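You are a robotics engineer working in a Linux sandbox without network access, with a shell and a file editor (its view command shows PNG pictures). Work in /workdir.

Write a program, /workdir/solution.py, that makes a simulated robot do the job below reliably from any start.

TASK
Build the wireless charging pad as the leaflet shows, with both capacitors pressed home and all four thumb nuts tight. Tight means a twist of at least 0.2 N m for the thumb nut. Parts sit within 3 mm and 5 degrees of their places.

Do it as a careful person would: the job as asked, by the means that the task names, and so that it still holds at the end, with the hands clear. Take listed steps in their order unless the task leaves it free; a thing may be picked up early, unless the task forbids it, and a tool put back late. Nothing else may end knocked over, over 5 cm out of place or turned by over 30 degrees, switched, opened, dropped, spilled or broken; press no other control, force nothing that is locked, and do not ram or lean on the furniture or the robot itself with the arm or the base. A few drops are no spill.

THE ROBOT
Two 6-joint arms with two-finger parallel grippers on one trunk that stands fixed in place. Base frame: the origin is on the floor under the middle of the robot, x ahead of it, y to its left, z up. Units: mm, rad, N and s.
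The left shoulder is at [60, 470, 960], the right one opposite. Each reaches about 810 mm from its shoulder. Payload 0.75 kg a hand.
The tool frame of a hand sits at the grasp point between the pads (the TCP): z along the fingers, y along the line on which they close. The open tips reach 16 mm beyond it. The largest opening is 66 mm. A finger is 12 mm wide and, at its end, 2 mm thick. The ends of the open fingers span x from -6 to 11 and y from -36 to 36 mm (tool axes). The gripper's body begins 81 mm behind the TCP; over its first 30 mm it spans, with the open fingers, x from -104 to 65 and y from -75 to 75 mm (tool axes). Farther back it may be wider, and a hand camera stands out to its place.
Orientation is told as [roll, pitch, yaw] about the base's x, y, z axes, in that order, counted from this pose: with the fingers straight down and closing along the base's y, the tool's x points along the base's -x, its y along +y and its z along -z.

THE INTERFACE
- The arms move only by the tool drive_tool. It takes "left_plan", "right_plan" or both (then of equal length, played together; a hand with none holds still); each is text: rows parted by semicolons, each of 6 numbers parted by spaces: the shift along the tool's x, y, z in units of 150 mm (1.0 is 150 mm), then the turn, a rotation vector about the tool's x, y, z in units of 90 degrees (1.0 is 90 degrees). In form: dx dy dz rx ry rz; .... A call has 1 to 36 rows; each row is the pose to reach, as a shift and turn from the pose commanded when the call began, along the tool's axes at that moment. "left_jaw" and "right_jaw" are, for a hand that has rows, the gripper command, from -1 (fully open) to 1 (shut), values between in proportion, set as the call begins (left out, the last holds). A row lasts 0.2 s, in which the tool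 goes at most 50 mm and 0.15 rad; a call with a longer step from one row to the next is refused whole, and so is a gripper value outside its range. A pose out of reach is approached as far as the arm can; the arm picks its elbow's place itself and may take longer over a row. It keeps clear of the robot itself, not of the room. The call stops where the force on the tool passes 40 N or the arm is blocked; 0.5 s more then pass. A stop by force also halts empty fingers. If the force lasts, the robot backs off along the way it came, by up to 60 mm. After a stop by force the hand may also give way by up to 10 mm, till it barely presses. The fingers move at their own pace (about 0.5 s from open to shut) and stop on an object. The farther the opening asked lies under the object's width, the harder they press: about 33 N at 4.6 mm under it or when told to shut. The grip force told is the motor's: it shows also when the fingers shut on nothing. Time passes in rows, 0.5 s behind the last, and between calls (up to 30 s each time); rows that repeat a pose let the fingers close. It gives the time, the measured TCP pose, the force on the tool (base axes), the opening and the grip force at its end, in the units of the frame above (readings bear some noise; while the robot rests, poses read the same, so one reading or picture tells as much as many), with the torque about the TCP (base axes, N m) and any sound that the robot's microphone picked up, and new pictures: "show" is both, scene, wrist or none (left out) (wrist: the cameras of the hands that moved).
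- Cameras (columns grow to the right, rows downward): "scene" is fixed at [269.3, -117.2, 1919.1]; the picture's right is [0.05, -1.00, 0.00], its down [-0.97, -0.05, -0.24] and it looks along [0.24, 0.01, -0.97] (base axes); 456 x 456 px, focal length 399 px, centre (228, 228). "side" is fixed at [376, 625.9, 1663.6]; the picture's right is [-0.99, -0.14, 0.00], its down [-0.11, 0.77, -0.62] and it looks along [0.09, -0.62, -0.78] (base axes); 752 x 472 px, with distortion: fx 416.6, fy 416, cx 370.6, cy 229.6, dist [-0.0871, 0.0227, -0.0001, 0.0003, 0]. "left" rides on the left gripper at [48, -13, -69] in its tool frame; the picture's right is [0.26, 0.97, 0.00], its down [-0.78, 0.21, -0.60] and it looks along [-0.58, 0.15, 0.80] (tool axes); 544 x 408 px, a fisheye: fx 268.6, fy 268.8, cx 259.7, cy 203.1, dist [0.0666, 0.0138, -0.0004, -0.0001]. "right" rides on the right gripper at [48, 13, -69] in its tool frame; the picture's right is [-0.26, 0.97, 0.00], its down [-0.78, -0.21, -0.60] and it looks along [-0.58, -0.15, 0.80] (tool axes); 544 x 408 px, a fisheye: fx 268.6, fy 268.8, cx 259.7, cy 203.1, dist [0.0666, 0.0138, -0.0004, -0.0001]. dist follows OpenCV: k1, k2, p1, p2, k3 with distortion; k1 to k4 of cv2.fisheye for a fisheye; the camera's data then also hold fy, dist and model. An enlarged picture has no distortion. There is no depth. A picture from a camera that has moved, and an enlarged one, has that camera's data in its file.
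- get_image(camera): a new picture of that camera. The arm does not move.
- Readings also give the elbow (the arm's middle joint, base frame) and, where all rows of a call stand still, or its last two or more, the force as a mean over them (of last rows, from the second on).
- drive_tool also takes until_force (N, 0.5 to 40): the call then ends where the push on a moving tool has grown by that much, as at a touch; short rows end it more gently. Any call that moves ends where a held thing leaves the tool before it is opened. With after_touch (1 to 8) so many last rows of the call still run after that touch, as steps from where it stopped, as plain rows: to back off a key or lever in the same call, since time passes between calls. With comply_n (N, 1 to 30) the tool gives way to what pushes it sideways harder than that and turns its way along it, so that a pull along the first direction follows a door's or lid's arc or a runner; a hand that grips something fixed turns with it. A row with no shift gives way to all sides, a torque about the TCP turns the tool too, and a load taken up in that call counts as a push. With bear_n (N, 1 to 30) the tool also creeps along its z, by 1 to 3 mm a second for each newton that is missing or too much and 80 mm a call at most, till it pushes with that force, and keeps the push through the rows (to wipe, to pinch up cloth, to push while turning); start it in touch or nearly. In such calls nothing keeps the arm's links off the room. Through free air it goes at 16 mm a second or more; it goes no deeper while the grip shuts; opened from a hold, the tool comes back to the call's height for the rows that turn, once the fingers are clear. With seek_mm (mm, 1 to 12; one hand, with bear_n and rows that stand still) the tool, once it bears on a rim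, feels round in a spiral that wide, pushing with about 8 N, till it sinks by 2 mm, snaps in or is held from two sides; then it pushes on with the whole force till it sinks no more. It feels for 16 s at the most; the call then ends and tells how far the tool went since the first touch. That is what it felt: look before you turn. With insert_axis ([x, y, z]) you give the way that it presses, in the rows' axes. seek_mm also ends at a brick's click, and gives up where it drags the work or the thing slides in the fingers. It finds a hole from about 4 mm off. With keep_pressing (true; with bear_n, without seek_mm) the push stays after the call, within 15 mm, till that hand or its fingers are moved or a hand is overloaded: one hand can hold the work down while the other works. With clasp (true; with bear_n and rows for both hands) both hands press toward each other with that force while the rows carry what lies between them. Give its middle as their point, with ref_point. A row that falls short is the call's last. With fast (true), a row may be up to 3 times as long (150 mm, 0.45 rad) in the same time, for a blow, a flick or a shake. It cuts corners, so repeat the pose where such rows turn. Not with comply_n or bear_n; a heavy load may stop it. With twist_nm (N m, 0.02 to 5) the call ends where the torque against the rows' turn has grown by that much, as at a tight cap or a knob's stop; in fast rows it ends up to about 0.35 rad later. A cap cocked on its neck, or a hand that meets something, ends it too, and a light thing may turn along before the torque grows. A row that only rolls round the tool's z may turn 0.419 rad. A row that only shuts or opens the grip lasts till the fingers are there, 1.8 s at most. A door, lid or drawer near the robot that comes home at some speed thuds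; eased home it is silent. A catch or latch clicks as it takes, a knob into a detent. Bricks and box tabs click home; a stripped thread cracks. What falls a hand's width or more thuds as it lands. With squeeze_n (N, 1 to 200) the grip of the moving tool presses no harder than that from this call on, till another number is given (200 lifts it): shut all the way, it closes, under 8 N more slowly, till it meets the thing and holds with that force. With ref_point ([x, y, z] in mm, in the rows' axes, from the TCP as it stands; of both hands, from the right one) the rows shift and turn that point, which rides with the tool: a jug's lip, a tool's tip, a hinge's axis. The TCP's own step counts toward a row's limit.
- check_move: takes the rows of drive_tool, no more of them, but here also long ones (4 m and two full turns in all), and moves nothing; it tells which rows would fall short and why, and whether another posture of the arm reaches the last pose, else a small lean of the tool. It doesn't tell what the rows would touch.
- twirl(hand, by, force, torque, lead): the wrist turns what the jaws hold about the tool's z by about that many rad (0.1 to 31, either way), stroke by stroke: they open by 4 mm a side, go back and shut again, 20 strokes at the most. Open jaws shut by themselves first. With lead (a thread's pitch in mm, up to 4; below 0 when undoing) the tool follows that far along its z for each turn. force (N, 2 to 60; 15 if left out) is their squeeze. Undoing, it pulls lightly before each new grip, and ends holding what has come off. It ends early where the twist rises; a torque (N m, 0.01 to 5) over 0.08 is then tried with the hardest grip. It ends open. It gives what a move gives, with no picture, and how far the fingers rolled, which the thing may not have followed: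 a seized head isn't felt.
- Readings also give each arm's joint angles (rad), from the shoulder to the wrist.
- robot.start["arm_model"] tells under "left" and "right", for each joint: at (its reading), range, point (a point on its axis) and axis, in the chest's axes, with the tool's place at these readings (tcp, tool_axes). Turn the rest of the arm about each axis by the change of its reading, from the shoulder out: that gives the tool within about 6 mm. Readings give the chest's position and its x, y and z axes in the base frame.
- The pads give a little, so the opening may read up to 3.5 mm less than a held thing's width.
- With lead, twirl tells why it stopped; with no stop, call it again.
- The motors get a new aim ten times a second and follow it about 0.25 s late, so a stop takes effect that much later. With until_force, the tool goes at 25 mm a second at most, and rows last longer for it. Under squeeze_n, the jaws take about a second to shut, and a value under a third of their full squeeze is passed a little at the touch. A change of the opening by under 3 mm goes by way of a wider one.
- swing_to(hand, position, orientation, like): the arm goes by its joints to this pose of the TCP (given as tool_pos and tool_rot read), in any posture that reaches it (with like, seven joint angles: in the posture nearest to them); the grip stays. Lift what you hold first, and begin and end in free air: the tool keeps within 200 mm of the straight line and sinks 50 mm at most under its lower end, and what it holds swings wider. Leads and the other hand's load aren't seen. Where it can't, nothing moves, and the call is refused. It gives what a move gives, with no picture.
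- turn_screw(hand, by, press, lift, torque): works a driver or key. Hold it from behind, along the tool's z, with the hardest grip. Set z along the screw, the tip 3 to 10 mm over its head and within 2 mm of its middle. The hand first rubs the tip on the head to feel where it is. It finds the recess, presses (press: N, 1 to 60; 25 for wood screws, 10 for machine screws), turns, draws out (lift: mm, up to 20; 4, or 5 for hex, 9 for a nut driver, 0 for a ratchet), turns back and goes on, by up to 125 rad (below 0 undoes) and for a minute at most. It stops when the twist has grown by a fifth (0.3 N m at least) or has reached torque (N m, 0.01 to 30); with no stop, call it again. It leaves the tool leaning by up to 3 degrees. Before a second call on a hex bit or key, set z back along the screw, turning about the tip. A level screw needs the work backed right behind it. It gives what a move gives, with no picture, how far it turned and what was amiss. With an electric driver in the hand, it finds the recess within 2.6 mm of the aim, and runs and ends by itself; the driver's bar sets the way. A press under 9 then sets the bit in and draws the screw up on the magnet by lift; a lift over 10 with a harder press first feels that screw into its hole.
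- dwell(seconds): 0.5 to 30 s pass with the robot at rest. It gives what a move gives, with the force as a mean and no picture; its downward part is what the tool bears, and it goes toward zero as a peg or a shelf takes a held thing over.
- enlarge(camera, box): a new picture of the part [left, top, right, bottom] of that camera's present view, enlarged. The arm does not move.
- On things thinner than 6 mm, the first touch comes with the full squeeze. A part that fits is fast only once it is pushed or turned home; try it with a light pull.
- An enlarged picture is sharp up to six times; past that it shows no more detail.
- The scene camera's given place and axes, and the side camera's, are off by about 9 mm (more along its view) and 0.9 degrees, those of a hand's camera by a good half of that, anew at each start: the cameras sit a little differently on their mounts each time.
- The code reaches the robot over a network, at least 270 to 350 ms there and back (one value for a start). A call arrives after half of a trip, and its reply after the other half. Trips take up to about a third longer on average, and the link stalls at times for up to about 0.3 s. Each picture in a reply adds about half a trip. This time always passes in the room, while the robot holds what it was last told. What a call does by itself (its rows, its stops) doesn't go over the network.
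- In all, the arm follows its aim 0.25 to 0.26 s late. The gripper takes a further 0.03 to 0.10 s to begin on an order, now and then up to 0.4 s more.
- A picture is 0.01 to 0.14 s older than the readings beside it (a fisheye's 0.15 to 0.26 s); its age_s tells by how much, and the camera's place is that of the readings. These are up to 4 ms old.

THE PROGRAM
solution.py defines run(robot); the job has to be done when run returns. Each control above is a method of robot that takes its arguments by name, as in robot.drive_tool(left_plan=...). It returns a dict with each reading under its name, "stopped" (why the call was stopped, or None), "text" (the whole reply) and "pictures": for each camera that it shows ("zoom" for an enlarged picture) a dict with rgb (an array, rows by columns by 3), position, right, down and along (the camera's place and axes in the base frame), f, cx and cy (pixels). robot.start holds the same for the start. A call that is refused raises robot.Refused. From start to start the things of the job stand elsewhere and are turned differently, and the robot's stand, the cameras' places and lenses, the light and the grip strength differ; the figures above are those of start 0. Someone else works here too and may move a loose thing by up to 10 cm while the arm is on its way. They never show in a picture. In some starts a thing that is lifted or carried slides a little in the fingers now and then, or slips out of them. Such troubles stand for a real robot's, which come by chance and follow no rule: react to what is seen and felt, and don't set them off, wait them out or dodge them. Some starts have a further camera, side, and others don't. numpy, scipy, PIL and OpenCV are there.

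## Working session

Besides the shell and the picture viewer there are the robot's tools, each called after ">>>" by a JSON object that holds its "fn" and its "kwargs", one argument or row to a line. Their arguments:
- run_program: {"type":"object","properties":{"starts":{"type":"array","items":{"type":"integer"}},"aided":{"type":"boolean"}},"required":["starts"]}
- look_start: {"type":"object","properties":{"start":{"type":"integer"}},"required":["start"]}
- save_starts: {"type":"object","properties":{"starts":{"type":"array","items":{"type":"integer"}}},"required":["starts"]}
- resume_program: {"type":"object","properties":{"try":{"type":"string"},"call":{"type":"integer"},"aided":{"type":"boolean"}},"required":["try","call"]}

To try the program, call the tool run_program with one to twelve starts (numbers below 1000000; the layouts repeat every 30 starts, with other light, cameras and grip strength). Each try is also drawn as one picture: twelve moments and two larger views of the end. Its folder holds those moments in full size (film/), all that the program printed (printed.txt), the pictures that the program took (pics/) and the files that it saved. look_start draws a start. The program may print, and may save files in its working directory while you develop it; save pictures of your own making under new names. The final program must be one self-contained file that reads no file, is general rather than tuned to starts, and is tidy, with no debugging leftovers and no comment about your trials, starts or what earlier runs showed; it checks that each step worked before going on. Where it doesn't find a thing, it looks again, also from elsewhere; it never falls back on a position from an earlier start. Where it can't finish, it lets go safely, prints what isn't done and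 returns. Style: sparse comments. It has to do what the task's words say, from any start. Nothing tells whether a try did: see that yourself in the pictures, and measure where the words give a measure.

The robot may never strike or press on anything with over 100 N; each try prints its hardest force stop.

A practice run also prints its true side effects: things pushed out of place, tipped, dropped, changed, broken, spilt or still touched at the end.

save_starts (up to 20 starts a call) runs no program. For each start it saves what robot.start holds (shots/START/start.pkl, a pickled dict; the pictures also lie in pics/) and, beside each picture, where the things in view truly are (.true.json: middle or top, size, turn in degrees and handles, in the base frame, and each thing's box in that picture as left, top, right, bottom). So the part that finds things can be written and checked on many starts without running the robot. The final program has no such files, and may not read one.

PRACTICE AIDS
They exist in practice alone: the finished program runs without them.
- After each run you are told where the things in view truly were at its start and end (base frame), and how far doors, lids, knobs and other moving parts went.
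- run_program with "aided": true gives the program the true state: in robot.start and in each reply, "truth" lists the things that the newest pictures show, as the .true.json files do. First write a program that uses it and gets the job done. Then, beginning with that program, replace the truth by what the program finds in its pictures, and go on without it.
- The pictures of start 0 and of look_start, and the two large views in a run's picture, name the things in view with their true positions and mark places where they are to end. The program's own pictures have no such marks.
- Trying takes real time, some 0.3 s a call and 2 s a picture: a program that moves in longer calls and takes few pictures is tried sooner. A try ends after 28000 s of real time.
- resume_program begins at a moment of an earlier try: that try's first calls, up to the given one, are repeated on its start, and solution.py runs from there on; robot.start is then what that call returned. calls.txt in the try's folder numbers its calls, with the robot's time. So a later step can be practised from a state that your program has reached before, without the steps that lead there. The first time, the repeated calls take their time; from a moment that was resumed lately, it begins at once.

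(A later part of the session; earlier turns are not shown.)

```bash
cd /workdir && cat src/50_plan.py src/55_bench.py
```

```text
# ---------------------------------------------------------------- planning grasps

NEVER = 1000.
REGRASP = 3.5
# The jaws' gap on each side of a part, the margin kept round them, and what it costs to work so tightly.
TIGHTNESS = [(9., 4, 0.), (5., 2, .4), (2.5, 1, 1.3)]


def skin(x, y, z, spacing):
    """Points on the surface of a box."""
    points = grid(span(*x, spacing), span(*y, spacing), span(*z, spacing))
    return points[(np.isin(points[:, 0], x) | np.isin(points[:, 1], y) | (np.isin(points[:, 2], z) & (z[0] < z[1])))]


def finger_points(levels, spacing):
    """Points round one finger at some levels along it; y counts from its pad."""
    z = (-75, -55, -45, -25, 16)
    bounds = [np.interp(levels, z, v) for v in ((-22, -28, -28, -16, -1.5), (28, 36, 36, 17, 9), (4, 4, 4, 2, 0), (30, 31, 31, 20, 2))]
    return np.vstack([skin((x0, x1), (y0, y1), (h, h), spacing) for h, x0, x1, y0, y1 in zip(levels, *bounds)])


TIP = finger_points([16, 13.5, 11, 8, 4, 0, -4, -8], 3.5)
KNUCKLE = finger_points(span(-75, -13, 7), 7.)
PALM = np.vstack([skin((-37, 32), (-77, 77), (-110, -73), 12.), skin((26, 65), (-26, 26), (-95, -67), 12.),
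                  skin((-116, -66), (-28, 28), (-135, -88), 12.)])


def both_sides(points, opening):
    return np.vstack([(points + (0, opening / 2, 0)) * (1, side, 1) for side in (-1, 1)])


def hand_points(opening):
    return np.vstack([both_sides(np.vstack([TIP, KNUCKLE]), opening), PALM])


def strain(arm, tools):
    """How awkward it is for the arm to work in each pose."""
    q = arm.joints_for(tools)
    lean, cant = np.arccos(np.clip(-tools[..., 2, 2], -1, 1)), np.abs(tools[..., 2, 1])
    cost = 3 * np.maximum(1.9 - 2 * q[..., 2], 0) ** 2 + (lean / .7) ** 2 + (cant / .2) ** 2 + .05 * q[..., 5] ** 2 + .3 * q[..., 3] ** 2
    can = ((q[..., 2] > .45) & (q[..., 2] < 2.6) & (np.abs(q[..., 3]) < 1.6) & (q[..., 4] > .35) & (q[..., 4] < 2.05)
           & (np.abs(q[..., 5]) < 2.8) & (lean < .9) & (cant < .5))
    return np.where(can, cost, NEVER)


def crowding(relief, tools, widths):
    """For the hand in each pose, round a thing of that width: the cost of the room it has, and the gap its jaws may have."""
    cost, gaps = np.full(len(tools), NEVER), np.zeros(len(tools))
    clear = relief.clearance(tools, PALM, 8) > 4
    for width in np.unique(widths):
        for gap_, margin, price in TIGHTNESS:
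            opening = min(width + 2 * gap_, 66)
            some = np.flatnonzero(clear & (widths == width) & (cost == NEVER) & (20 * np.abs(tools[:, 2, 1]) < gap_ - 1))
            sweep = np.vstack([both_sides(TIP[TIP[:, 1] < 1], w) for w in span(width, opening, 8)[:-1]] + [both_sides(TIP, opening)])
            some = some[relief.clearance(tools[some], sweep, margin) > .6]
            some = some[relief.clearance(tools[some], both_sides(KNUCKLE, opening), 4) > 2]
            cost[some], gaps[some] = price, gap_
    return cost, gaps


class Ways:
    """For each of some places of a part, each arm and each grasp: the best way to hold it there, and its cost."""

    def __init__(self, arms, relief, kind, places, grasps=None, widths=None):
        grasps, widths = (kind.grasps, kind.widths) if grasps is None else (grasps, widths)
        self.arms, self.grasps, self.widths = arms, grasps, widths
        self.places = np.array(places).reshape(-1, 1, 4, 4) @ kind.turns
        shape = (len(places), len(arms), len(grasps))
        self.cost, self.turn, self.gap = np.full(shape, NEVER), np.zeros(shape, int), np.zeros(shape)
        where = np.argwhere(np.einsum('ptk,gk->ptg', self.places[:, :, 2, :3], grasps[:, :3, 2]) < -.6)
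        tools = self.places[where[:, 0], where[:, 1]] @ grasps[where[:, 2]]
        strains = np.array([strain(arm, tools) for arm in arms]).reshape(len(arms), -1)
        some = strains.min(0) < NEVER
        where, strains = where[some], strains[:, some]
        room, gaps = crowding(relief, tools[some], widths[where[:, 2]])
        for k, total in enumerate(np.minimum(strains + room, NEVER)):
            order = np.argsort(-total)
            at = where[order, 0], k, where[order, 2]
            self.cost[at], self.turn[at], self.gap[at] = total[order], where[order, 1], gaps[order]

    def hold(self, place, arm, grasp):
        at = place, arm, grasp
        T = self.places[place, self.turn[at]]
        return Hold(self.arms[arm], T, T @ self.grasps[grasp], self.widths[grasp], self.gap[at])

    def best(self, arm, grasp):
        return self.hold(self.cost[:, arm, grasp].argmin(), arm, grasp)


class Hold:
    """A part's pose with the tool's pose on it."""

    def __init__(self, arm, part, tool, width, gap_):
        self.arm, self.part, self.tool, self.width = arm, part, tool, width
        self.opening = min(width + 2 * gap_, 66.)


def parking_places(relief, fixed, kind, costs, count):
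    """Level, free places to set a part down on, with what each costs. Each function in costs picks so many spots."""
    points = level_grid(relief.origin + (300, 720), (240, 520), 0., 6.).reshape(-1, 3)
    points[:, 2] = relief.under(points)
    room = relief.room(points)
    some = (room > 13) & (np.abs(fixed.under(points) - points[:, 2]) < .1) & (fixed.under(points - (22, 0, 0)) > BENCH - 1)
    points, tight = points[some], np.clip(1.5 - room[some] / 26, 0, 1)
    places, prices = [], []
    for cost in costs:
        price = cost(points) + tight
        for _ in range(count):
            spot = points[price.argmin()]
            if price.min() >= NEVER:
                break
            price[np.linalg.norm(points - spot, axis=1) < 30] = NEVER
            for up in kind.rests[:3] if kind in (BAR, CAPACITOR) else kind.rests[:1]:
                yaws = [0] if kind.round else np.arange(0, 180 if kind is BAR or (up[2] and kind is not COIL) else 360, 15) * DEG
                places += [flat(*spot, yaw) @ kind.lying(up) for yaw in yaws]
                prices += [1. * (kind is CAPACITOR and up[1] == 0)] * len(yaws)
    places, body = np.array(places).reshape(-1, 4, 4), kind.shape.points[::3]
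    points = body @ places[:, :3, :3].transpose(0, 2, 1) + places[:, None, :3, 3]
    foot = points[..., 2].min(1, initial=NEVER)[:, None]
    free = ((relief.under(points, 6) < foot + .5) & (relief.under(points) > foot - .5)).all(1)
    return places[free], np.array(prices)[free]


def stretch(arm, points, easy=520.):
    return (np.maximum(np.linalg.norm(points[:, :2] - SHOULDER[arm.side][:2], axis=1) - easy, 0) / 110) ** 2


def plan_routes(kind, picks, seats, stops, prices):
    """The cost of bringing each part to each seat, by way of up to three stops, and the first carry of each route."""
    grasp_cost = np.tile(kind.costs, len(seats.arms))
    goal = seats.cost.reshape(len(seats.cost), -1).T
    onward, first_stop = goal, np.full(goal.shape, -1)
    if stops is not None and len(prices):
        there = stops.cost.reshape(len(prices), -1)
        for _ in range(3):
            from_stop = (there[:, :, None] + (grasp_cost[:, None] + onward)).min(1) + REGRASP + prices[:, None]
            via = there[:, :, None] + from_stop[:, None]
            onward, first_stop = np.minimum(goal, via.min(0)), np.where(via.min(0) < goal, via.argmin(0), -1)
    totals = np.array([(pick.cost.min(0).ravel() + grasp_cost)[:, None] + onward for pick in picks])

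    def carry(part, seat):
        way = totals[part, :, seat].argmin()
        stop, by = first_stop[way, seat], np.unravel_index(way, seats.cost.shape[1:])
        return picks[part].best(*by), (seats.hold(seat, *by) if stop < 0 else stops.hold(stop, *by)), stop < 0

    return np.minimum(totals.min(1), NEVER), carry


# ---------------------------------------------------------------- what is where

class Bench:
    def __init__(self):
        self.base, self.fixtures, self.parts = None, {}, []
        self.lost = self.just_found = False

    def move_base(self, T):
        self.base = T
        for part in self.parts:
            if part.seat is not None:
                part.pose = T @ part.seat

    def loose(self, kind=None):
        return [part for part in self.parts if part.seat is None and kind in (None, part.kind)]

    def free_seats(self, kind):
        taken = [part.seat for part in self.parts if part.kind is kind and part.seat is not None]
        return [seat for seat in kind.seats if all(gap(seat, other) > 10 for other in taken)]

    def complete(self, kind):
        return not self.free_seats(kind) and (kind is not NUT or all(part.tight for part in self.parts if part.kind is NUT))

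    def shapes(self, *without):
        """All that is known, as (shape, pose), but for the given parts or shapes."""
        known = [(shape, T) for shape, T in [*self.fixtures.items(), (BASE, self.base)] if shape not in without and T is not None]
        return known + [(part.kind.shape, part.pose) for part in self.parts if part not in without]

    def assembly(self, view):
        """The base with what stands firm on it as one shape, and the view with all else in it."""
        firm = [part for part in self.parts if part.seat is not None and part.kind not in (BAR, NUT)]
        solids = [s for part in firm for s in placed(part.seat, part.kind.shape.solids) if s[0] != 'tint']
        view = view.among((HANDLE if shape is COVER.shape else shape, T) for shape, T in self.shapes(BASE, *firm))
        view.veiled = any(part.kind is COVER and gap(part.pose, self.base) < 120 for part in self.parts)
        return Shape(BASE.solids + solids) if solids else BASE, view

    def relief(self, *without):
        return Relief(self.fixtures[TABLE][:3, 3]).plus(self.shapes(*without))

    def surfaces(self):
        """The relief of what parts may be set down on."""
        return self.relief(BACKDROP, *[part for part in self.parts if part.seat is None or part.kind is not COVER])

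    def lane_to(self, goal):
        """The shapes that the base's plate sweeps on its way to the goal."""
        plate = Shape([block('plate', (-90, 138), (-90, 90), (0, 1))], 100.)
        return [(plate, nudged(self.base, t * difference(goal, self.base))) for t in np.linspace(0, 1, 12)]

    def work_place(self):
        """Where both arms best reach the base: at the front of the lane between the trays."""
        table = self.fixtures[TABLE]
        yaw = np.round(wrap(yaw_of(self.base) - yaw_of(table)) / (PI / 2)) * PI / 2
        corners = apply(flat(0, 0, 0, yaw), PLATE_CORNERS)
        rims = [apply(inv(table) @ self.fixtures[tray], tray.corners)[:, 1] for tray in TRAYS]
        low, high = rims[1].max() - corners[:, 1].min() + 9, rims[0].min() - corners[:, 1].max() - 9
        origin = apply(inv(table), (WORK_X, 0, BENCH))
        x = max(origin[0], FRONT_EDGE - corners[:, 0].min() - OVERHANG)
        return table @ flat(x, min(max(origin[1], low), high), PLATE, yaw)

    def next_carry(self, arms, kind):
        """The next part to take, how to hold it where it is and where it goes, and the seat if it goes to one."""
        parts, seats, relief = self.loose(kind), self.free_seats(kind), self.relief()
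        picks = [self.ways_to_take(arms, part) for part in parts]
        goals = Ways(arms, relief, kind, [self.base @ seat for seat in seats])
        costs, carry = plan_routes(kind, picks, goals, None, None)
        if costs[linear_sum_assignment(costs)].max() > 2 * REGRASP:
            spots = [lambda p: sum(stretch(arm, p) for arm in arms)]
            if kind in (BAR, CAPACITOR):
                spots += [lambda p, arm=arm: stretch(arm, p, 380.) + np.abs(p[:, 1] - self.base[1, 3]) / 300 for arm in arms]
            places, prices = parking_places(relief, self.surfaces(), kind, spots, 4)
            costs, carry = plan_routes(kind, picks, goals, Ways(arms, relief, kind, places), prices)
        first = costs - 50 * np.array([[gap(part.pose, self.base @ flat(24, 0, 0)) < 115] for part in parts])
        part, seat = min(zip(*linear_sum_assignment(costs)), key=lambda pair: first[pair])
        log('routes', kind.name, costs[linear_sum_assignment(costs)])
        if costs[part, seat] >= NEVER:
            return parts[part], None, None, None
        take, leave, seated = carry(part, seat)
        return parts[part], take, leave, seats[seat] if seated else None

    def ways_to_take(self, arms, part):
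        """The jaws may also close on a light part askew, and turn it as they do."""
        skews = np.array([0, -8, 8, -16, 16] if part.kind in (BAR, CAPACITOR) else [0])
        ways = Ways(arms, self.relief(part), part.kind, [nudged(part.pose, np.r_[0, 0, 0, 0, 0, a * DEG]) for a in skews])
        ways.cost += np.where((ways.gap < 4) & (skews[:, None, None] != 0), NEVER, np.abs(skews[:, None, None]) * .22)
        for tool in part.misses:
            tools = ways.places[0, ways.turn] @ part.kind.grasps
            ways.cost += 1.5 * (np.abs(tools[..., :3, :3] - tool[:3, :3]).max((-1, -2)) < .2)
        return ways

    def carry_aside(self, arms, part, keep_free=()):
        """How to take a part and set it down on a free spot nearby."""
        pick, relief = self.ways_to_take(arms, part), self.relief().plus(keep_free)
        spots = [lambda p, arm=arm: stretch(arm, p) + np.linalg.norm(p - part.pose[:3, 3], axis=1) / 250 for arm in arms]
        places, prices = parking_places(relief, self.surfaces(), part.kind, spots, 3)
        stops = Ways(arms, relief, part.kind, places)
        upset = 1 - np.abs(places[:, 2, 2])
        total = pick.cost.min(0) + part.kind.costs + stops.cost + (prices + 3 * upset)[:, None, None]
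        if total.min(initial=NEVER) >= NEVER:
            return None, None
        stop, *by = np.unravel_index(total.argmin(), total.shape)
        return pick.best(*by), stops.hold(stop, *by)

    def best_stroke(self, arms, nut):
        """The arm, and the tool's poses on the base, that turn a nut farthest at a go with the least strain."""
        relief, step, best = self.relief(nut), 7.5 * DEG, (-NEVER, None, None)
        spins = nut.seat @ np.array([flat(0, 0, 0, -k * step) for k in range(48)])
        for lean in steps_to(42, 3) * DEG:
            grasp, width, _ = pinches(ALONG_Y, NUT.widths[0], (4.5 - 3 * abs(lean),), [lean], [(0, 0, 2)])[0]
            tools = self.base @ spins @ grasp
            room = crowding(relief, tools, np.full(48, width + 4))[0]
            for arm in arms:
                costs = np.tile(strain(arm, tools) + room, 2)
                for first, count in itertools.product(range(48), range(6, 26)):
                    merit = 4 * np.log(count) - costs[first:first + count].max() - 3 * abs(lean)
                    if merit > best[0]:
                        best = merit, arm, np.roll(spins @ grasp, -first, 0)[:count]
        if best[0] < -NEVER / 2:
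            raise Trouble('a thumb nut is out of reach')
        return best[1:]

    def in_the_way(self, lane, margin):
        relief = Relief(self.fixtures[TABLE][:3, 3]).plus(lane)
        return [part for part in self.loose() if relief.under(apply(part.pose, part.kind.shape.points), margin).max() > BENCH]
```

```bash
cd /workdir && cat src/60_job.py src/dev.py; cat o.sh sn.py cx.py
```

```text
# ---------------------------------------------------------------- moving about and looking

HEADROOM, TALLEST = 18., 50.
SURVEY = [(-190, 30), (-160, 230), (-30, 230), (120, 250), (140, 440), (-10, 440), (-160, 440)]
ROUND_THE_BASE = [(0, .45, 0, 260), (-.9, 0, 0, 220), (-.5, .3, -.25, 230), (0, 0, 0, 190), (.7, .3, .25, 230), (1.3, 0, 0, 260)]


def outward(arm):
    return np.sign(SHOULDER[arm.side][1])


def bearing(arm, point):
    x, y = point[:2] - SHOULDER[arm.side][:2]
    return np.arctan2(y, x)


def looking_at(arm, point, distance, turn=0., lean=0., cant=0., high=.33):
    """A pose from which the hand's camera sees the point, so high over the picture's middle."""
    heading = bearing(arm, point)
    for extra in np.arange(0, .7, .05):
        T = pose(R=rot_exp(rot_z(heading) @ (0, -extra, 0))) @ tool_at((0, 0, 0), heading + turn, lean, cant)
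        T = shifted(T, point - apply(T @ arm.mount, unit(np.array([0, -high, 1])) * distance))
        if arm.joints_for(T)[2] > .6:
            break
    return within_reach(arm.side, T)


def view_from(arm):
    view = View(arm.picture, arm.tool @ arm.mount, [(fingers(arm.width), arm.tool)], arm.gain)
    view.arm, view.joints = arm, arm.q
    return view


def corrected(view):
    """The view as the arm's latest calibration has it."""
    arm, view = view.arm, copy.copy(view)
    tool = arm.root @ fk(arm.side, view.joints + arm.offset)
    view.camera, view.others, view.gain = tool @ arm.mount, [(view.others[0][0], tool)], np.float32(arm.gain)
    return view


def level_base(T):
    return flat(*T[:2, 3], BENCH + PLATE, yaw_of(T))


def roughly(view, shape, T, steps):
    """Of the pose nudged by each of some steps, the one that suits the view best."""
    outline, poses = Outline(view, shape, T, 120, True), [nudged(T, step) for step in steps]
    return poses[outline.scores(poses, 3.).argmax()] if len(outline) > 8 else T


def level_steps(shift, step, turn):
    return np.insert(grid(steps_to(shift, step), steps_to(shift, step), steps_to(turn, 4) * DEG), [2, 2, 2], 0, 1)


class Scout:
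    """Takes the hands over the bench, and finds out what is on it."""

    def __init__(self, robot):
        self.robot, self.bench = robot, Bench()
        self.arms = [Arm(robot, side) for side in SHOULDER]

    def fly(self, arm, goal, grip=None, **options):
        """Goes up, over everything and down."""
        side, cloud = arm.side, hand_points(66.)
        if grip:
            cloud = np.vstack([cloud, apply(grip.held, grip.part.kind.shape.points[::3])])
        poses = np.array([arm.tool] + way(side, arm.tool, goal, 34.))
        room = (cloud @ poses[:, 2, :3].T + poses[:, 2, 3]).min(0) - BENCH - TALLEST
        if self.bench.fixtures:
            room = np.minimum(room, self.bench.relief(grip and grip.part).clearance(poses, cloud, 12))
        rows = np.arange(len(poses))
        heights = (poses[:, 2, 3] + np.maximum(HEADROOM - room, 0) - 12 * np.abs(rows[:, None] - rows)).max(1)
        over = [within_reach(side, raised(T, z - T[2, 3])) for T, z in zip(poses, heights)]
        arm.follow(way(side, arm.tool, over[0], 30.) + over[1:] + way(side, over[-1], goal, 20.), **options)

    def park(self, arm):
        if not arm.parked:
            self.fly(arm, tool_at((300, 450 * outward(arm), 1000)))
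            arm.parked = True

    def visit(self, arm, goal, grip=None, **options):
        """Goes to the goal and takes a picture."""
        for other in self.arms:
            if other is not arm:
                self.park(other)
        self.fly(arm, goal, grip, look=True, **options)
        return view_from(arm)

    def look_from(self, arm, T):
        if self.bench.fixtures:
            T = within_reach(arm.side, raised(T, max(25 - self.bench.relief().clearance([T], hand_points(66.), 15)[0], 0)))
        return self.visit(arm, T, jaw=66.)

    def survey(self, arm, centre, scatter=0.):
        views = []
        for x, y in SURVEY + np.random.normal(0, scatter, (len(SURVEY), 2)):
            point = np.array([centre[0] + x, centre[1] + y * outward(arm), BENCH + PLATE])
            views.append(self.look_from(arm, looking_at(arm, point, 310, -bearing(arm, point) - .25 * outward(arm), high=.5)))
        return views

    def sight_base(self, arm):
        """Finds the fingers and the bare base from high up."""
        for x, y in [(490, 0), (520, 60), (520, -60), (440, 0)]:
            self.look_from(arm, looking_at(arm, np.array([x, y, BENCH]), 370, .5 * outward(arm)))
            arm.fingers = find_fingers(arm, [arm.picture, self.robot.start['pictures'][arm.side]])
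            arm.mount = inv(arm.fingers.pose) @ arm.told_mount
            view = view_from(arm)
            fit = find_base(view, (x, y), 200, np.arange(0, 360, 4) * DEG)
            log('first sight', arm.side, 'fingers', arm.fingers.support, fit and fit.support)
            if fit:
                return view, fit
        raise Trouble('the base was not found')

    def get_bearings(self):
        """Learns the arms' errors from the base and the trays, and finds all the parts."""
        bench, sightings, views, base = self.bench, [], [], None
        for count, arm in enumerate(self.arms, 1):
            view, fit = self.sight_base(arm)
            sightings.append((arm, view, BASE, fit))
            base = calibrate(self.arms[:count], sightings, {BASE: level_base(fit.pose) if base is None else base})[BASE]
            for turn, lean, cant, distance in ROUND_THE_BASE:
                view = self.look_from(arm, looking_at(arm, apply(base, (10, 0, 0)), distance, turn * outward(arm), lean, cant * outward(arm)))
                fit = find_base(view, base[:2, 3], 40, yaw_of(base) + steps_to(6, 3) * DEG)
                log('sight', fit and fit.support, fit and difference(fit.pose, base) * K)
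                if fit:
                    sightings.append((arm, view, BASE, fit))
                    base = calibrate(self.arms[:count], sightings, {BASE: base})[BASE]
            own = [corrected(view).among([(BASE, base)]) for seer, view, _, _ in sightings if seer is arm]
            if len(own) < 6:
                raise Trouble('the base did not stay where it was')
            arm.gain = white_balance(own, base)
            views += self.survey(arm, apply(base, (24, 0, 0)))
        views = [corrected(view).among([(BASE, base)]) for view in views]
        fixtures = find_fixtures(views, base[:2, 3])
        for view in views:
            tray = min(TRAYS, key=lambda tray: norm(apply(fixtures[tray], tray.balls[0, :3]) - view.eye))
            fit = Fit([view.among([(TABLE, fixtures[TABLE])])], tray, fixtures[tray], belief(20, 20, 20, .1, .1, .1), 6.)
            if fit.support > .4 and fit.count > 120:
                sightings.append((view.arm, view, tray, fit))
        fixtures.update(calibrate(self.arms, sightings, {BASE: base, **{tray: fixtures[tray] for tray in TRAYS}}))
        bench.base, bench.fixtures = fixtures.pop(BASE), {**fixtures, BACKDROP: fixtures[TABLE]}
        views = [corrected(view) for view in views]
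        for kind in (COIL, COVER, CAPACITOR, NUT, SPACER, BAR):
            self.detect(views, kind, fixtures[TABLE][:2, 3], (260, 600))

    def detect(self, views, kind, centre, half):
        """Adds the missing parts of a kind that the views show in an area."""
        bench = self.bench
        keep_out = Relief(bench.fixtures[TABLE][:3, 3]).plus([(BACKDROP, bench.fixtures[BACKDROP])])
        views, relief = [view.among(bench.shapes()) for view in views], bench.relief(BACKDROP, *bench.loose())
        known = [part for part in bench.parts if part.kind is kind]
        fits = find_parts(views, kind, len(kind.seats) - len(known), centre, half, relief, keep_out, known)
        log('found', kind.name, *['%.2f/%.2f %s' % (fit.support, fit.merit, where(fit.pose)) for fit in fits])
        [snap('found', fit, kind, fit.pose, []) for fit in fits]  # dev
        found = [Part(kind, fit.pose, fit.flat) for fit in fits]
        bench.parts += found
        return found

    def search(self, kind):
        table = self.bench.fixtures[TABLE][:2, 3]
        self.detect([view for arm in self.arms for view in self.survey(arm, table, 25.)], kind, table, (260, 600))

    def look_round(self, point):
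        arm = min(self.arms, key=lambda arm: norm(point - SHOULDER[arm.side]))
        return [self.look_from(arm, looking_at(arm, point, 260, turn, high=.4)) for turn in (-.8, 0, .8)]

    def find_again(self, part, views=None):
        """Looks round the place at which a part was last known."""
        self.bench.parts.remove(part)
        point = np.r_[part.pose[:2, 3], BENCH + PLATE]
        for found in self.detect(views or self.look_round(point), part.kind, point, 140):
            found.fresh = True

    def refit(self, part, views):
        """Brings a loose part's pose up to date from close by. False if it isn't there."""
        kind = part.kind
        views = [view.among(self.bench.shapes(part)) for view in views]
        prior = belief(5, 5, .3, .004, .004, .3) if part.flat else belief(3, 3, 2, .08, .08, .1)
        rough = roughly(views[0], kind.shape, part.pose, level_steps(9, 1.5, 0 if kind.round and part.pose[2, 2] > .9 else 12))
        fit = max((Fit(views, kind.shape, T, prior, 5., doubtful=True) for T in (part.pose, rough)), key=lambda fit: fit.support)
        log('refit', kind.name, '%.2f' % fit.support, fit.count, part.flat, difference(kind.nearest(fit.pose, part.pose), part.pose) * K)
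        snap('refit', fit, kind, part.pose, views, flat=part.flat)
        there, part.fresh = fit.support > (.3 if part.fresh else .48), False
        if there:
            part.pose = tidy(kind, fit.pose)
        return there

    def fit_base(self, view):
        """The base as the view shows it."""
        bench, prior = self.bench, belief(2, 2, 1, .005, .005, .02)
        shape, view = bench.assembly(view)
        fit = Fit([view], shape, bench.base, prior, 5.)
        if fit.support < .5 and fit.count > 60:
            other = Fit([view], shape, roughly(view, shape, bench.base, level_steps(15, 1.5, 8)), prior, 5.)
            fit = other if other.support > fit.support + .1 else fit
        log('base %.2f' % fit.support, fit.count, difference(fit.pose, bench.base) * K)
        snap('base', fit, None, bench.base, [view], firm=[(p.kind.name, p.seat) for p in bench.parts if p.seat is not None])
        if fit.count > 60 and fit.support > .35:
            bench.move_base(level_base(fit.pose))
            return fit.pose
        if fit.count > 60 and not bench.just_found:
            bench.lost = True
            raise Trouble('the base is not where it was')
        return bench.base

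    def find_base_again(self):
        bench = self.bench
        arm = min(self.arms, key=lambda arm: norm(bench.base[:3, 3] - SHOULDER[arm.side]))
        shape, view = bench.assembly(self.look_from(arm, looking_at(arm, apply(bench.base, (24, 0, 0)), 350, np.random.uniform(-.8, .8))))
        starts = [roughly(view, shape, nudged(bench.base, turn), level_steps(110, 4, 0)) for turn in level_steps(0, 1, 36)]
        fit = max((Fit([view], shape, T, belief(20, 20, 3, .02, .02, .2)) for T in starts + [bench.base]), key=lambda fit: fit.support)
        log('base again %.2f' % fit.support, fit.count, difference(fit.pose, bench.base) * K)
        if fit.support < .35:
            raise Trouble('the base was not found')
        bench.move_base(level_base(fit.pose))
        bench.lost, bench.just_found = False, True
import pickle, time, sys, os
np.set_printoptions(precision=2, suppress=True, linewidth=200)


class Spy:
    """Development wrapper: logs each call with its reply, pictures apart."""
    def __init__(self, robot):
        self.tag = None; self.r = robot; self.start = robot.start; self.Refused = robot.Refused; self.n = 0
        self.f = open('log.pkl', 'wb'); self.keep('start', {}, robot.start); self.t0 = time.time(); self.tag = None
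    def keep(self, name, kw, r):
        r = dict(r); P = {}
        for k, p in (r.get('pictures') or {}).items():
            P[k] = dict(p); P[k]['rgb'] = cv2.imencode('.jpg', p['rgb'][:, :, ::-1], [1, 97, cv2.IMWRITE_JPEG_SAMPLING_FACTOR, cv2.IMWRITE_JPEG_SAMPLING_FACTOR_444])[1]
        r['pictures'] = P
        pickle.dump(dict(n=self.n, name=name, kw=kw, r=r, tag=getattr(self, 'tag', None)), self.f); self.f.flush()
    def __getattr__(self, name):
        def call(**kw):
            r = getattr(self.r, name)(**kw); self.n += 1; self.keep(name, kw, r)
            if r.get('heard'): log('HEARD', r['heard'])
            return r
        return call


def load_log(path):
    out = []
    with open(path, 'rb') as f:
        while True:
            try: e = pickle.load(f)
            except Exception: return out
            out.append(e)


def pic_of(e, k):
    p = dict(e['r']['pictures'][k]); p['rgb'] = cv2.imdecode(p['rgb'], 1)[:, :, ::-1].copy(); return p


K = np.array([1, 1, 1, 57.3, 57.3, 57.3]); JOB = None; OUT = None; RESUME = None; LAST = None; STAGES = None; CAP = 1e9
def watch(job):
    global JOB, OUT
    JOB = job; OUT = open('out.txt', 'w', buffering=1); os.makedirs('snaps', exist_ok=True)
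def fmt(v):
    if isinstance(v, np.ndarray): return '[' + ' '.join('%.1f' % x for x in v.ravel()) + ']'
    return '%.2f' % v if isinstance(v, float) else str(v)
def log(*a):
    if JOB: print('%d t%.0f' % (JOB.robot.n, max(x.reply['time'] for x in JOB.arms)), *map(fmt, a), file=OUT)
def where(T): return '(%.0f,%.0f,%.0f t%.0f)' % (*T[:3, 3], tilt_of(T) / DEG)
def show(h):
    return '%s%s w%.0f l%.0f q%.2f g%.0f' % (h.arm.side[0], where(h.part), h.width, np.arccos(-h.tool[2, 2]) / DEG, h.arm.joints_for(h.tool)[2], (h.opening - h.width) / 2)
def pack(v):
    d = dict(v.__dict__); d.pop('arm', None); d['rgb'] = cv2.imencode('.jpg', v.rgb, [1, 98, cv2.IMWRITE_JPEG_SAMPLING_FACTOR, cv2.IMWRITE_JPEG_SAMPLING_FACTOR_444])[1]
    names = {id(getattr(x, 'shape', x)): k for k, x in NAMED().items()}
    d['others'] = [(names.get(id(s), ('fingers', abs(s.solids[0][1][1, 0, 1]) * 2)), T) for s, T in v.others]; return d
def snap(name, fit, kind, guess, views, **extra):
    if not JOB: return
    if views:
        with open('snaps/ctx.pkl', 'ab') as f: pickle.dump(dict(name=name, n=JOB.robot.n, kind=kind and kind.name, guess=guess, pose=fit.pose, support=fit.support, views=[pack(v) for v in views], **extra), f)
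    if not fit.outlines: return
    o = fit.outlines[0]; v = o.view; im = np.uint8(255 * (np.clip(v.rgb * v.gain, 0, 255) / 255.) ** .8)[:, :, ::-1]
    im = cv2.resize(im, None, fx=2, fy=2, interpolation=cv2.INTER_CUBIC); px = v.project(apply(fit.pose, o.points)); e, _ = o.errors(fit.pose)
    for p, m, x in zip(px, o.merit, e):
        cv2.circle(im, tuple(np.round(((p + .5) * 2 - .5) * 8).astype(int)), 6, (0, 255, 0) if m > 0 and abs(x) < .8 else (0, 200, 255) if m > 0 else (255, 0, 255), -1, cv2.LINE_AA, 3)
    if name != 'base':
        c = (px.min(0) + px.max(0)); h = max(int((px.max(0) - px.min(0)).max()) + 30, 90); im = cv2.getRectSubPix(im, (2 * h, 2 * h), tuple(map(float, c)))
    JOB.snaps = getattr(JOB, 'snaps', 0) + 1
    cv2.imwrite('snaps/%04d_%s_%d.jpg' % (JOB.robot.n, name, JOB.snaps), im, [1, 88])
class Pk(pickle.Pickler):
    def persistent_id(s, o):
        if isinstance(o, Spy): return 'robot'
        if isinstance(o, (Shape, Kind)):
            for k, v in NAMED().items():
                if v is o: return k
class Uk(pickle.Unpickler):
    def persistent_load(s, k): return s.robot if k == 'robot' else NAMED()[k]
def NAMED():
    return {'BASE': BASE, 'T0': TRAYS[0], 'T1': TRAYS[1], 'TABLE': TABLE, 'FLOOR': FLOOR, 'BACKDROP': BACKDROP, 'HANDLE': HANDLE, **{k.name: k for k in LEAFLET_ORDER}}
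def state_of(job):
    arms = [{k: v for k, v in a.__dict__.items() if k not in ('robot', 'reply', 'picture', 'fingers')} for a in job.arms]
    return dict(arms=arms, base=job.bench.base, fixtures=job.bench.fixtures, parts=[p.__dict__ for p in job.bench.parts], n=job.robot.n,
                extra={k: v for k, v in job.__dict__.items() if k not in ('robot', 'arms', 'bench', 'grip')})
def checkpoint(job):
    with open('snaps/state%04d.pkl' % job.robot.n, 'wb') as f: Pk(f).dump(state_of(job))
    log('CHECKPOINT')
def restore(job, path):
    u = Uk(open(path, 'rb')); u.robot = job.robot; s = u.load()
    for a, d in zip(job.arms, s['arms']): a.__dict__.update(d)
    job.bench.base, job.bench.fixtures = s['base'], s['fixtures']; job.bench.parts = []; job.__dict__.update(s['extra'])
    for d in s['parts']: p = Part(None, None); p.__dict__.update(d); job.bench.parts.append(p)
    job.robot.n = s['n']; return job
def resume(robot):
    if RESUME and robot.start['time'] > 0: return restore(Job(Spy(robot)), RESUME)
def stages(job):
    if not STAGES: return LEAFLET_ORDER
    return STAGES[int(abs(job.robot.start['left_tool_pos'][0]) * 10 + .5) % len(STAGES)]
def overdue(job): return max(x.reply['time'] for x in job.arms) > CAP
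#!/bin/bash
# o.sh run start lo hi [grep -v pattern]
awk -v lo=$3 -v hi=$4 '$1>=lo && $1<=hi' runs/$(printf %03d $1)_start$2/out.txt | grep -v "CHECKPOINT" | grep -Ev "${5:-XXXX}" | sed -E 's/ t[0-9]+ / /; s/-0\.0/0/g; s/([ [])0\.0/\10/g; s/([ [-])0\./\1./g' | cut -c1-150
import sys,glob,cv2,numpy as np
from mont import mont
# sn.py size cols run:pattern ...
size,cols=int(sys.argv[1]),int(sys.argv[2]); ims=[]
for a in sys.argv[3:]:
    run,pats=a.split(':'); r,s=run.split('_')
    for pat in pats.split(','):
        if '-' in pat:
            lo,rest=pat.split('-'); hi=''.join(c for c in rest if c.isdigit()); nm=rest[len(hi):]
            fs=[f for f in sorted(glob.glob(f'runs/{int(r):03d}_start{s}/snaps/*_{nm}*.jpg')) if int(lo)<=int(f.split('/')[-1][:4])<=int(hi)]
        else:
            n=''.join(c for c in pat if c.isdigit()); nm=pat[len(n):]
            fs=sorted(glob.glob(f'runs/{int(r):03d}_start{s}/snaps/{("%04d"%int(n)) if n else "*"}_{nm}*.jpg'))
        for f in fs:
            im=cv2.imread(f); k=size/im.shape[1]; im=cv2.resize(im,None,fx=k,fy=k,interpolation=cv2.INTER_AREA if k<1 else cv2.INTER_CUBIC)
            cv2.putText(im,s+' '+f.split('/')[-1].lstrip('0').rsplit('_',1)[0],(2,12),0,.42,(0,255,255),1); ims.append(im)
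mont(ims,'v/a.png',cols)
import glob,sys
exec(''.join(open(f).read() for f in sorted(glob.glob('/workdir/src/[1-9]*.py'))+['/workdir/src/dev.py']))
from mont import mont
KINDS={k.name:k for k in LEAFLET_ORDER}
def unpack(d):
    v=View.__new__(View); v.veiled=False; v.__dict__.update(d); v.rgb=cv2.imdecode(d['rgb'],1); N=NAMED()
    v.others=[(fingers(s[1]) if isinstance(s,tuple) else getattr(N[s],'shape',N[s]),T) for s,T in d['others']]; return v
def contexts(run,*names):
    C=pickle.load(open(f'runs/{run}/ctx.pkl','rb')) if os.path.exists(f'runs/{run}/ctx.pkl') else load_log(f'runs/{run}/snaps/ctx.pkl')
    C=[c for c in C if not names or c['name'] in names]
    for c in C: c['run']=run; c['views']=[unpack(d) for d in c['views']]; c['kind']=KINDS.get(c['kind'])
    return C
def tile(fit,text,size=300,k=0):
    if len(fit.outlines)<=k: return np.zeros((size,size,3),np.uint8)
    o=fit.outlines[k]; v=o.view; px=v.project(apply(fit.pose,o.points)); e,_=o.errors(fit.pose); c=(px.min(0)+px.max(0))/2; h=max((px.max(0)-px.min(0)).max()/2+12,30); s=size/2/h
    M=np.float32([[s,0,s*(h-c[0]+.5)-.5],[0,s,s*(h-c[1]+.5)-.5]])
    im=cv2.warpAffine(np.uint8(255*(np.clip(v.rgb*v.gain,0,255)/255.)**.7),M,(size,size),flags=cv2.INTER_CUBIC)[:,:,::-1].copy()
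    for p,m,x in zip(px,o.merit,e): cv2.circle(im,tuple(np.round((M@np.r_[p,1])*8).astype(int)),6,(0,255,0) if m>0 and abs(x)<.8 else (0,200,255) if m>0 else (255,0,255),-1,cv2.LINE_AA,3)
    cv2.putText(im,text,(2,12),0,.42,(0,255,255),1); return im
```

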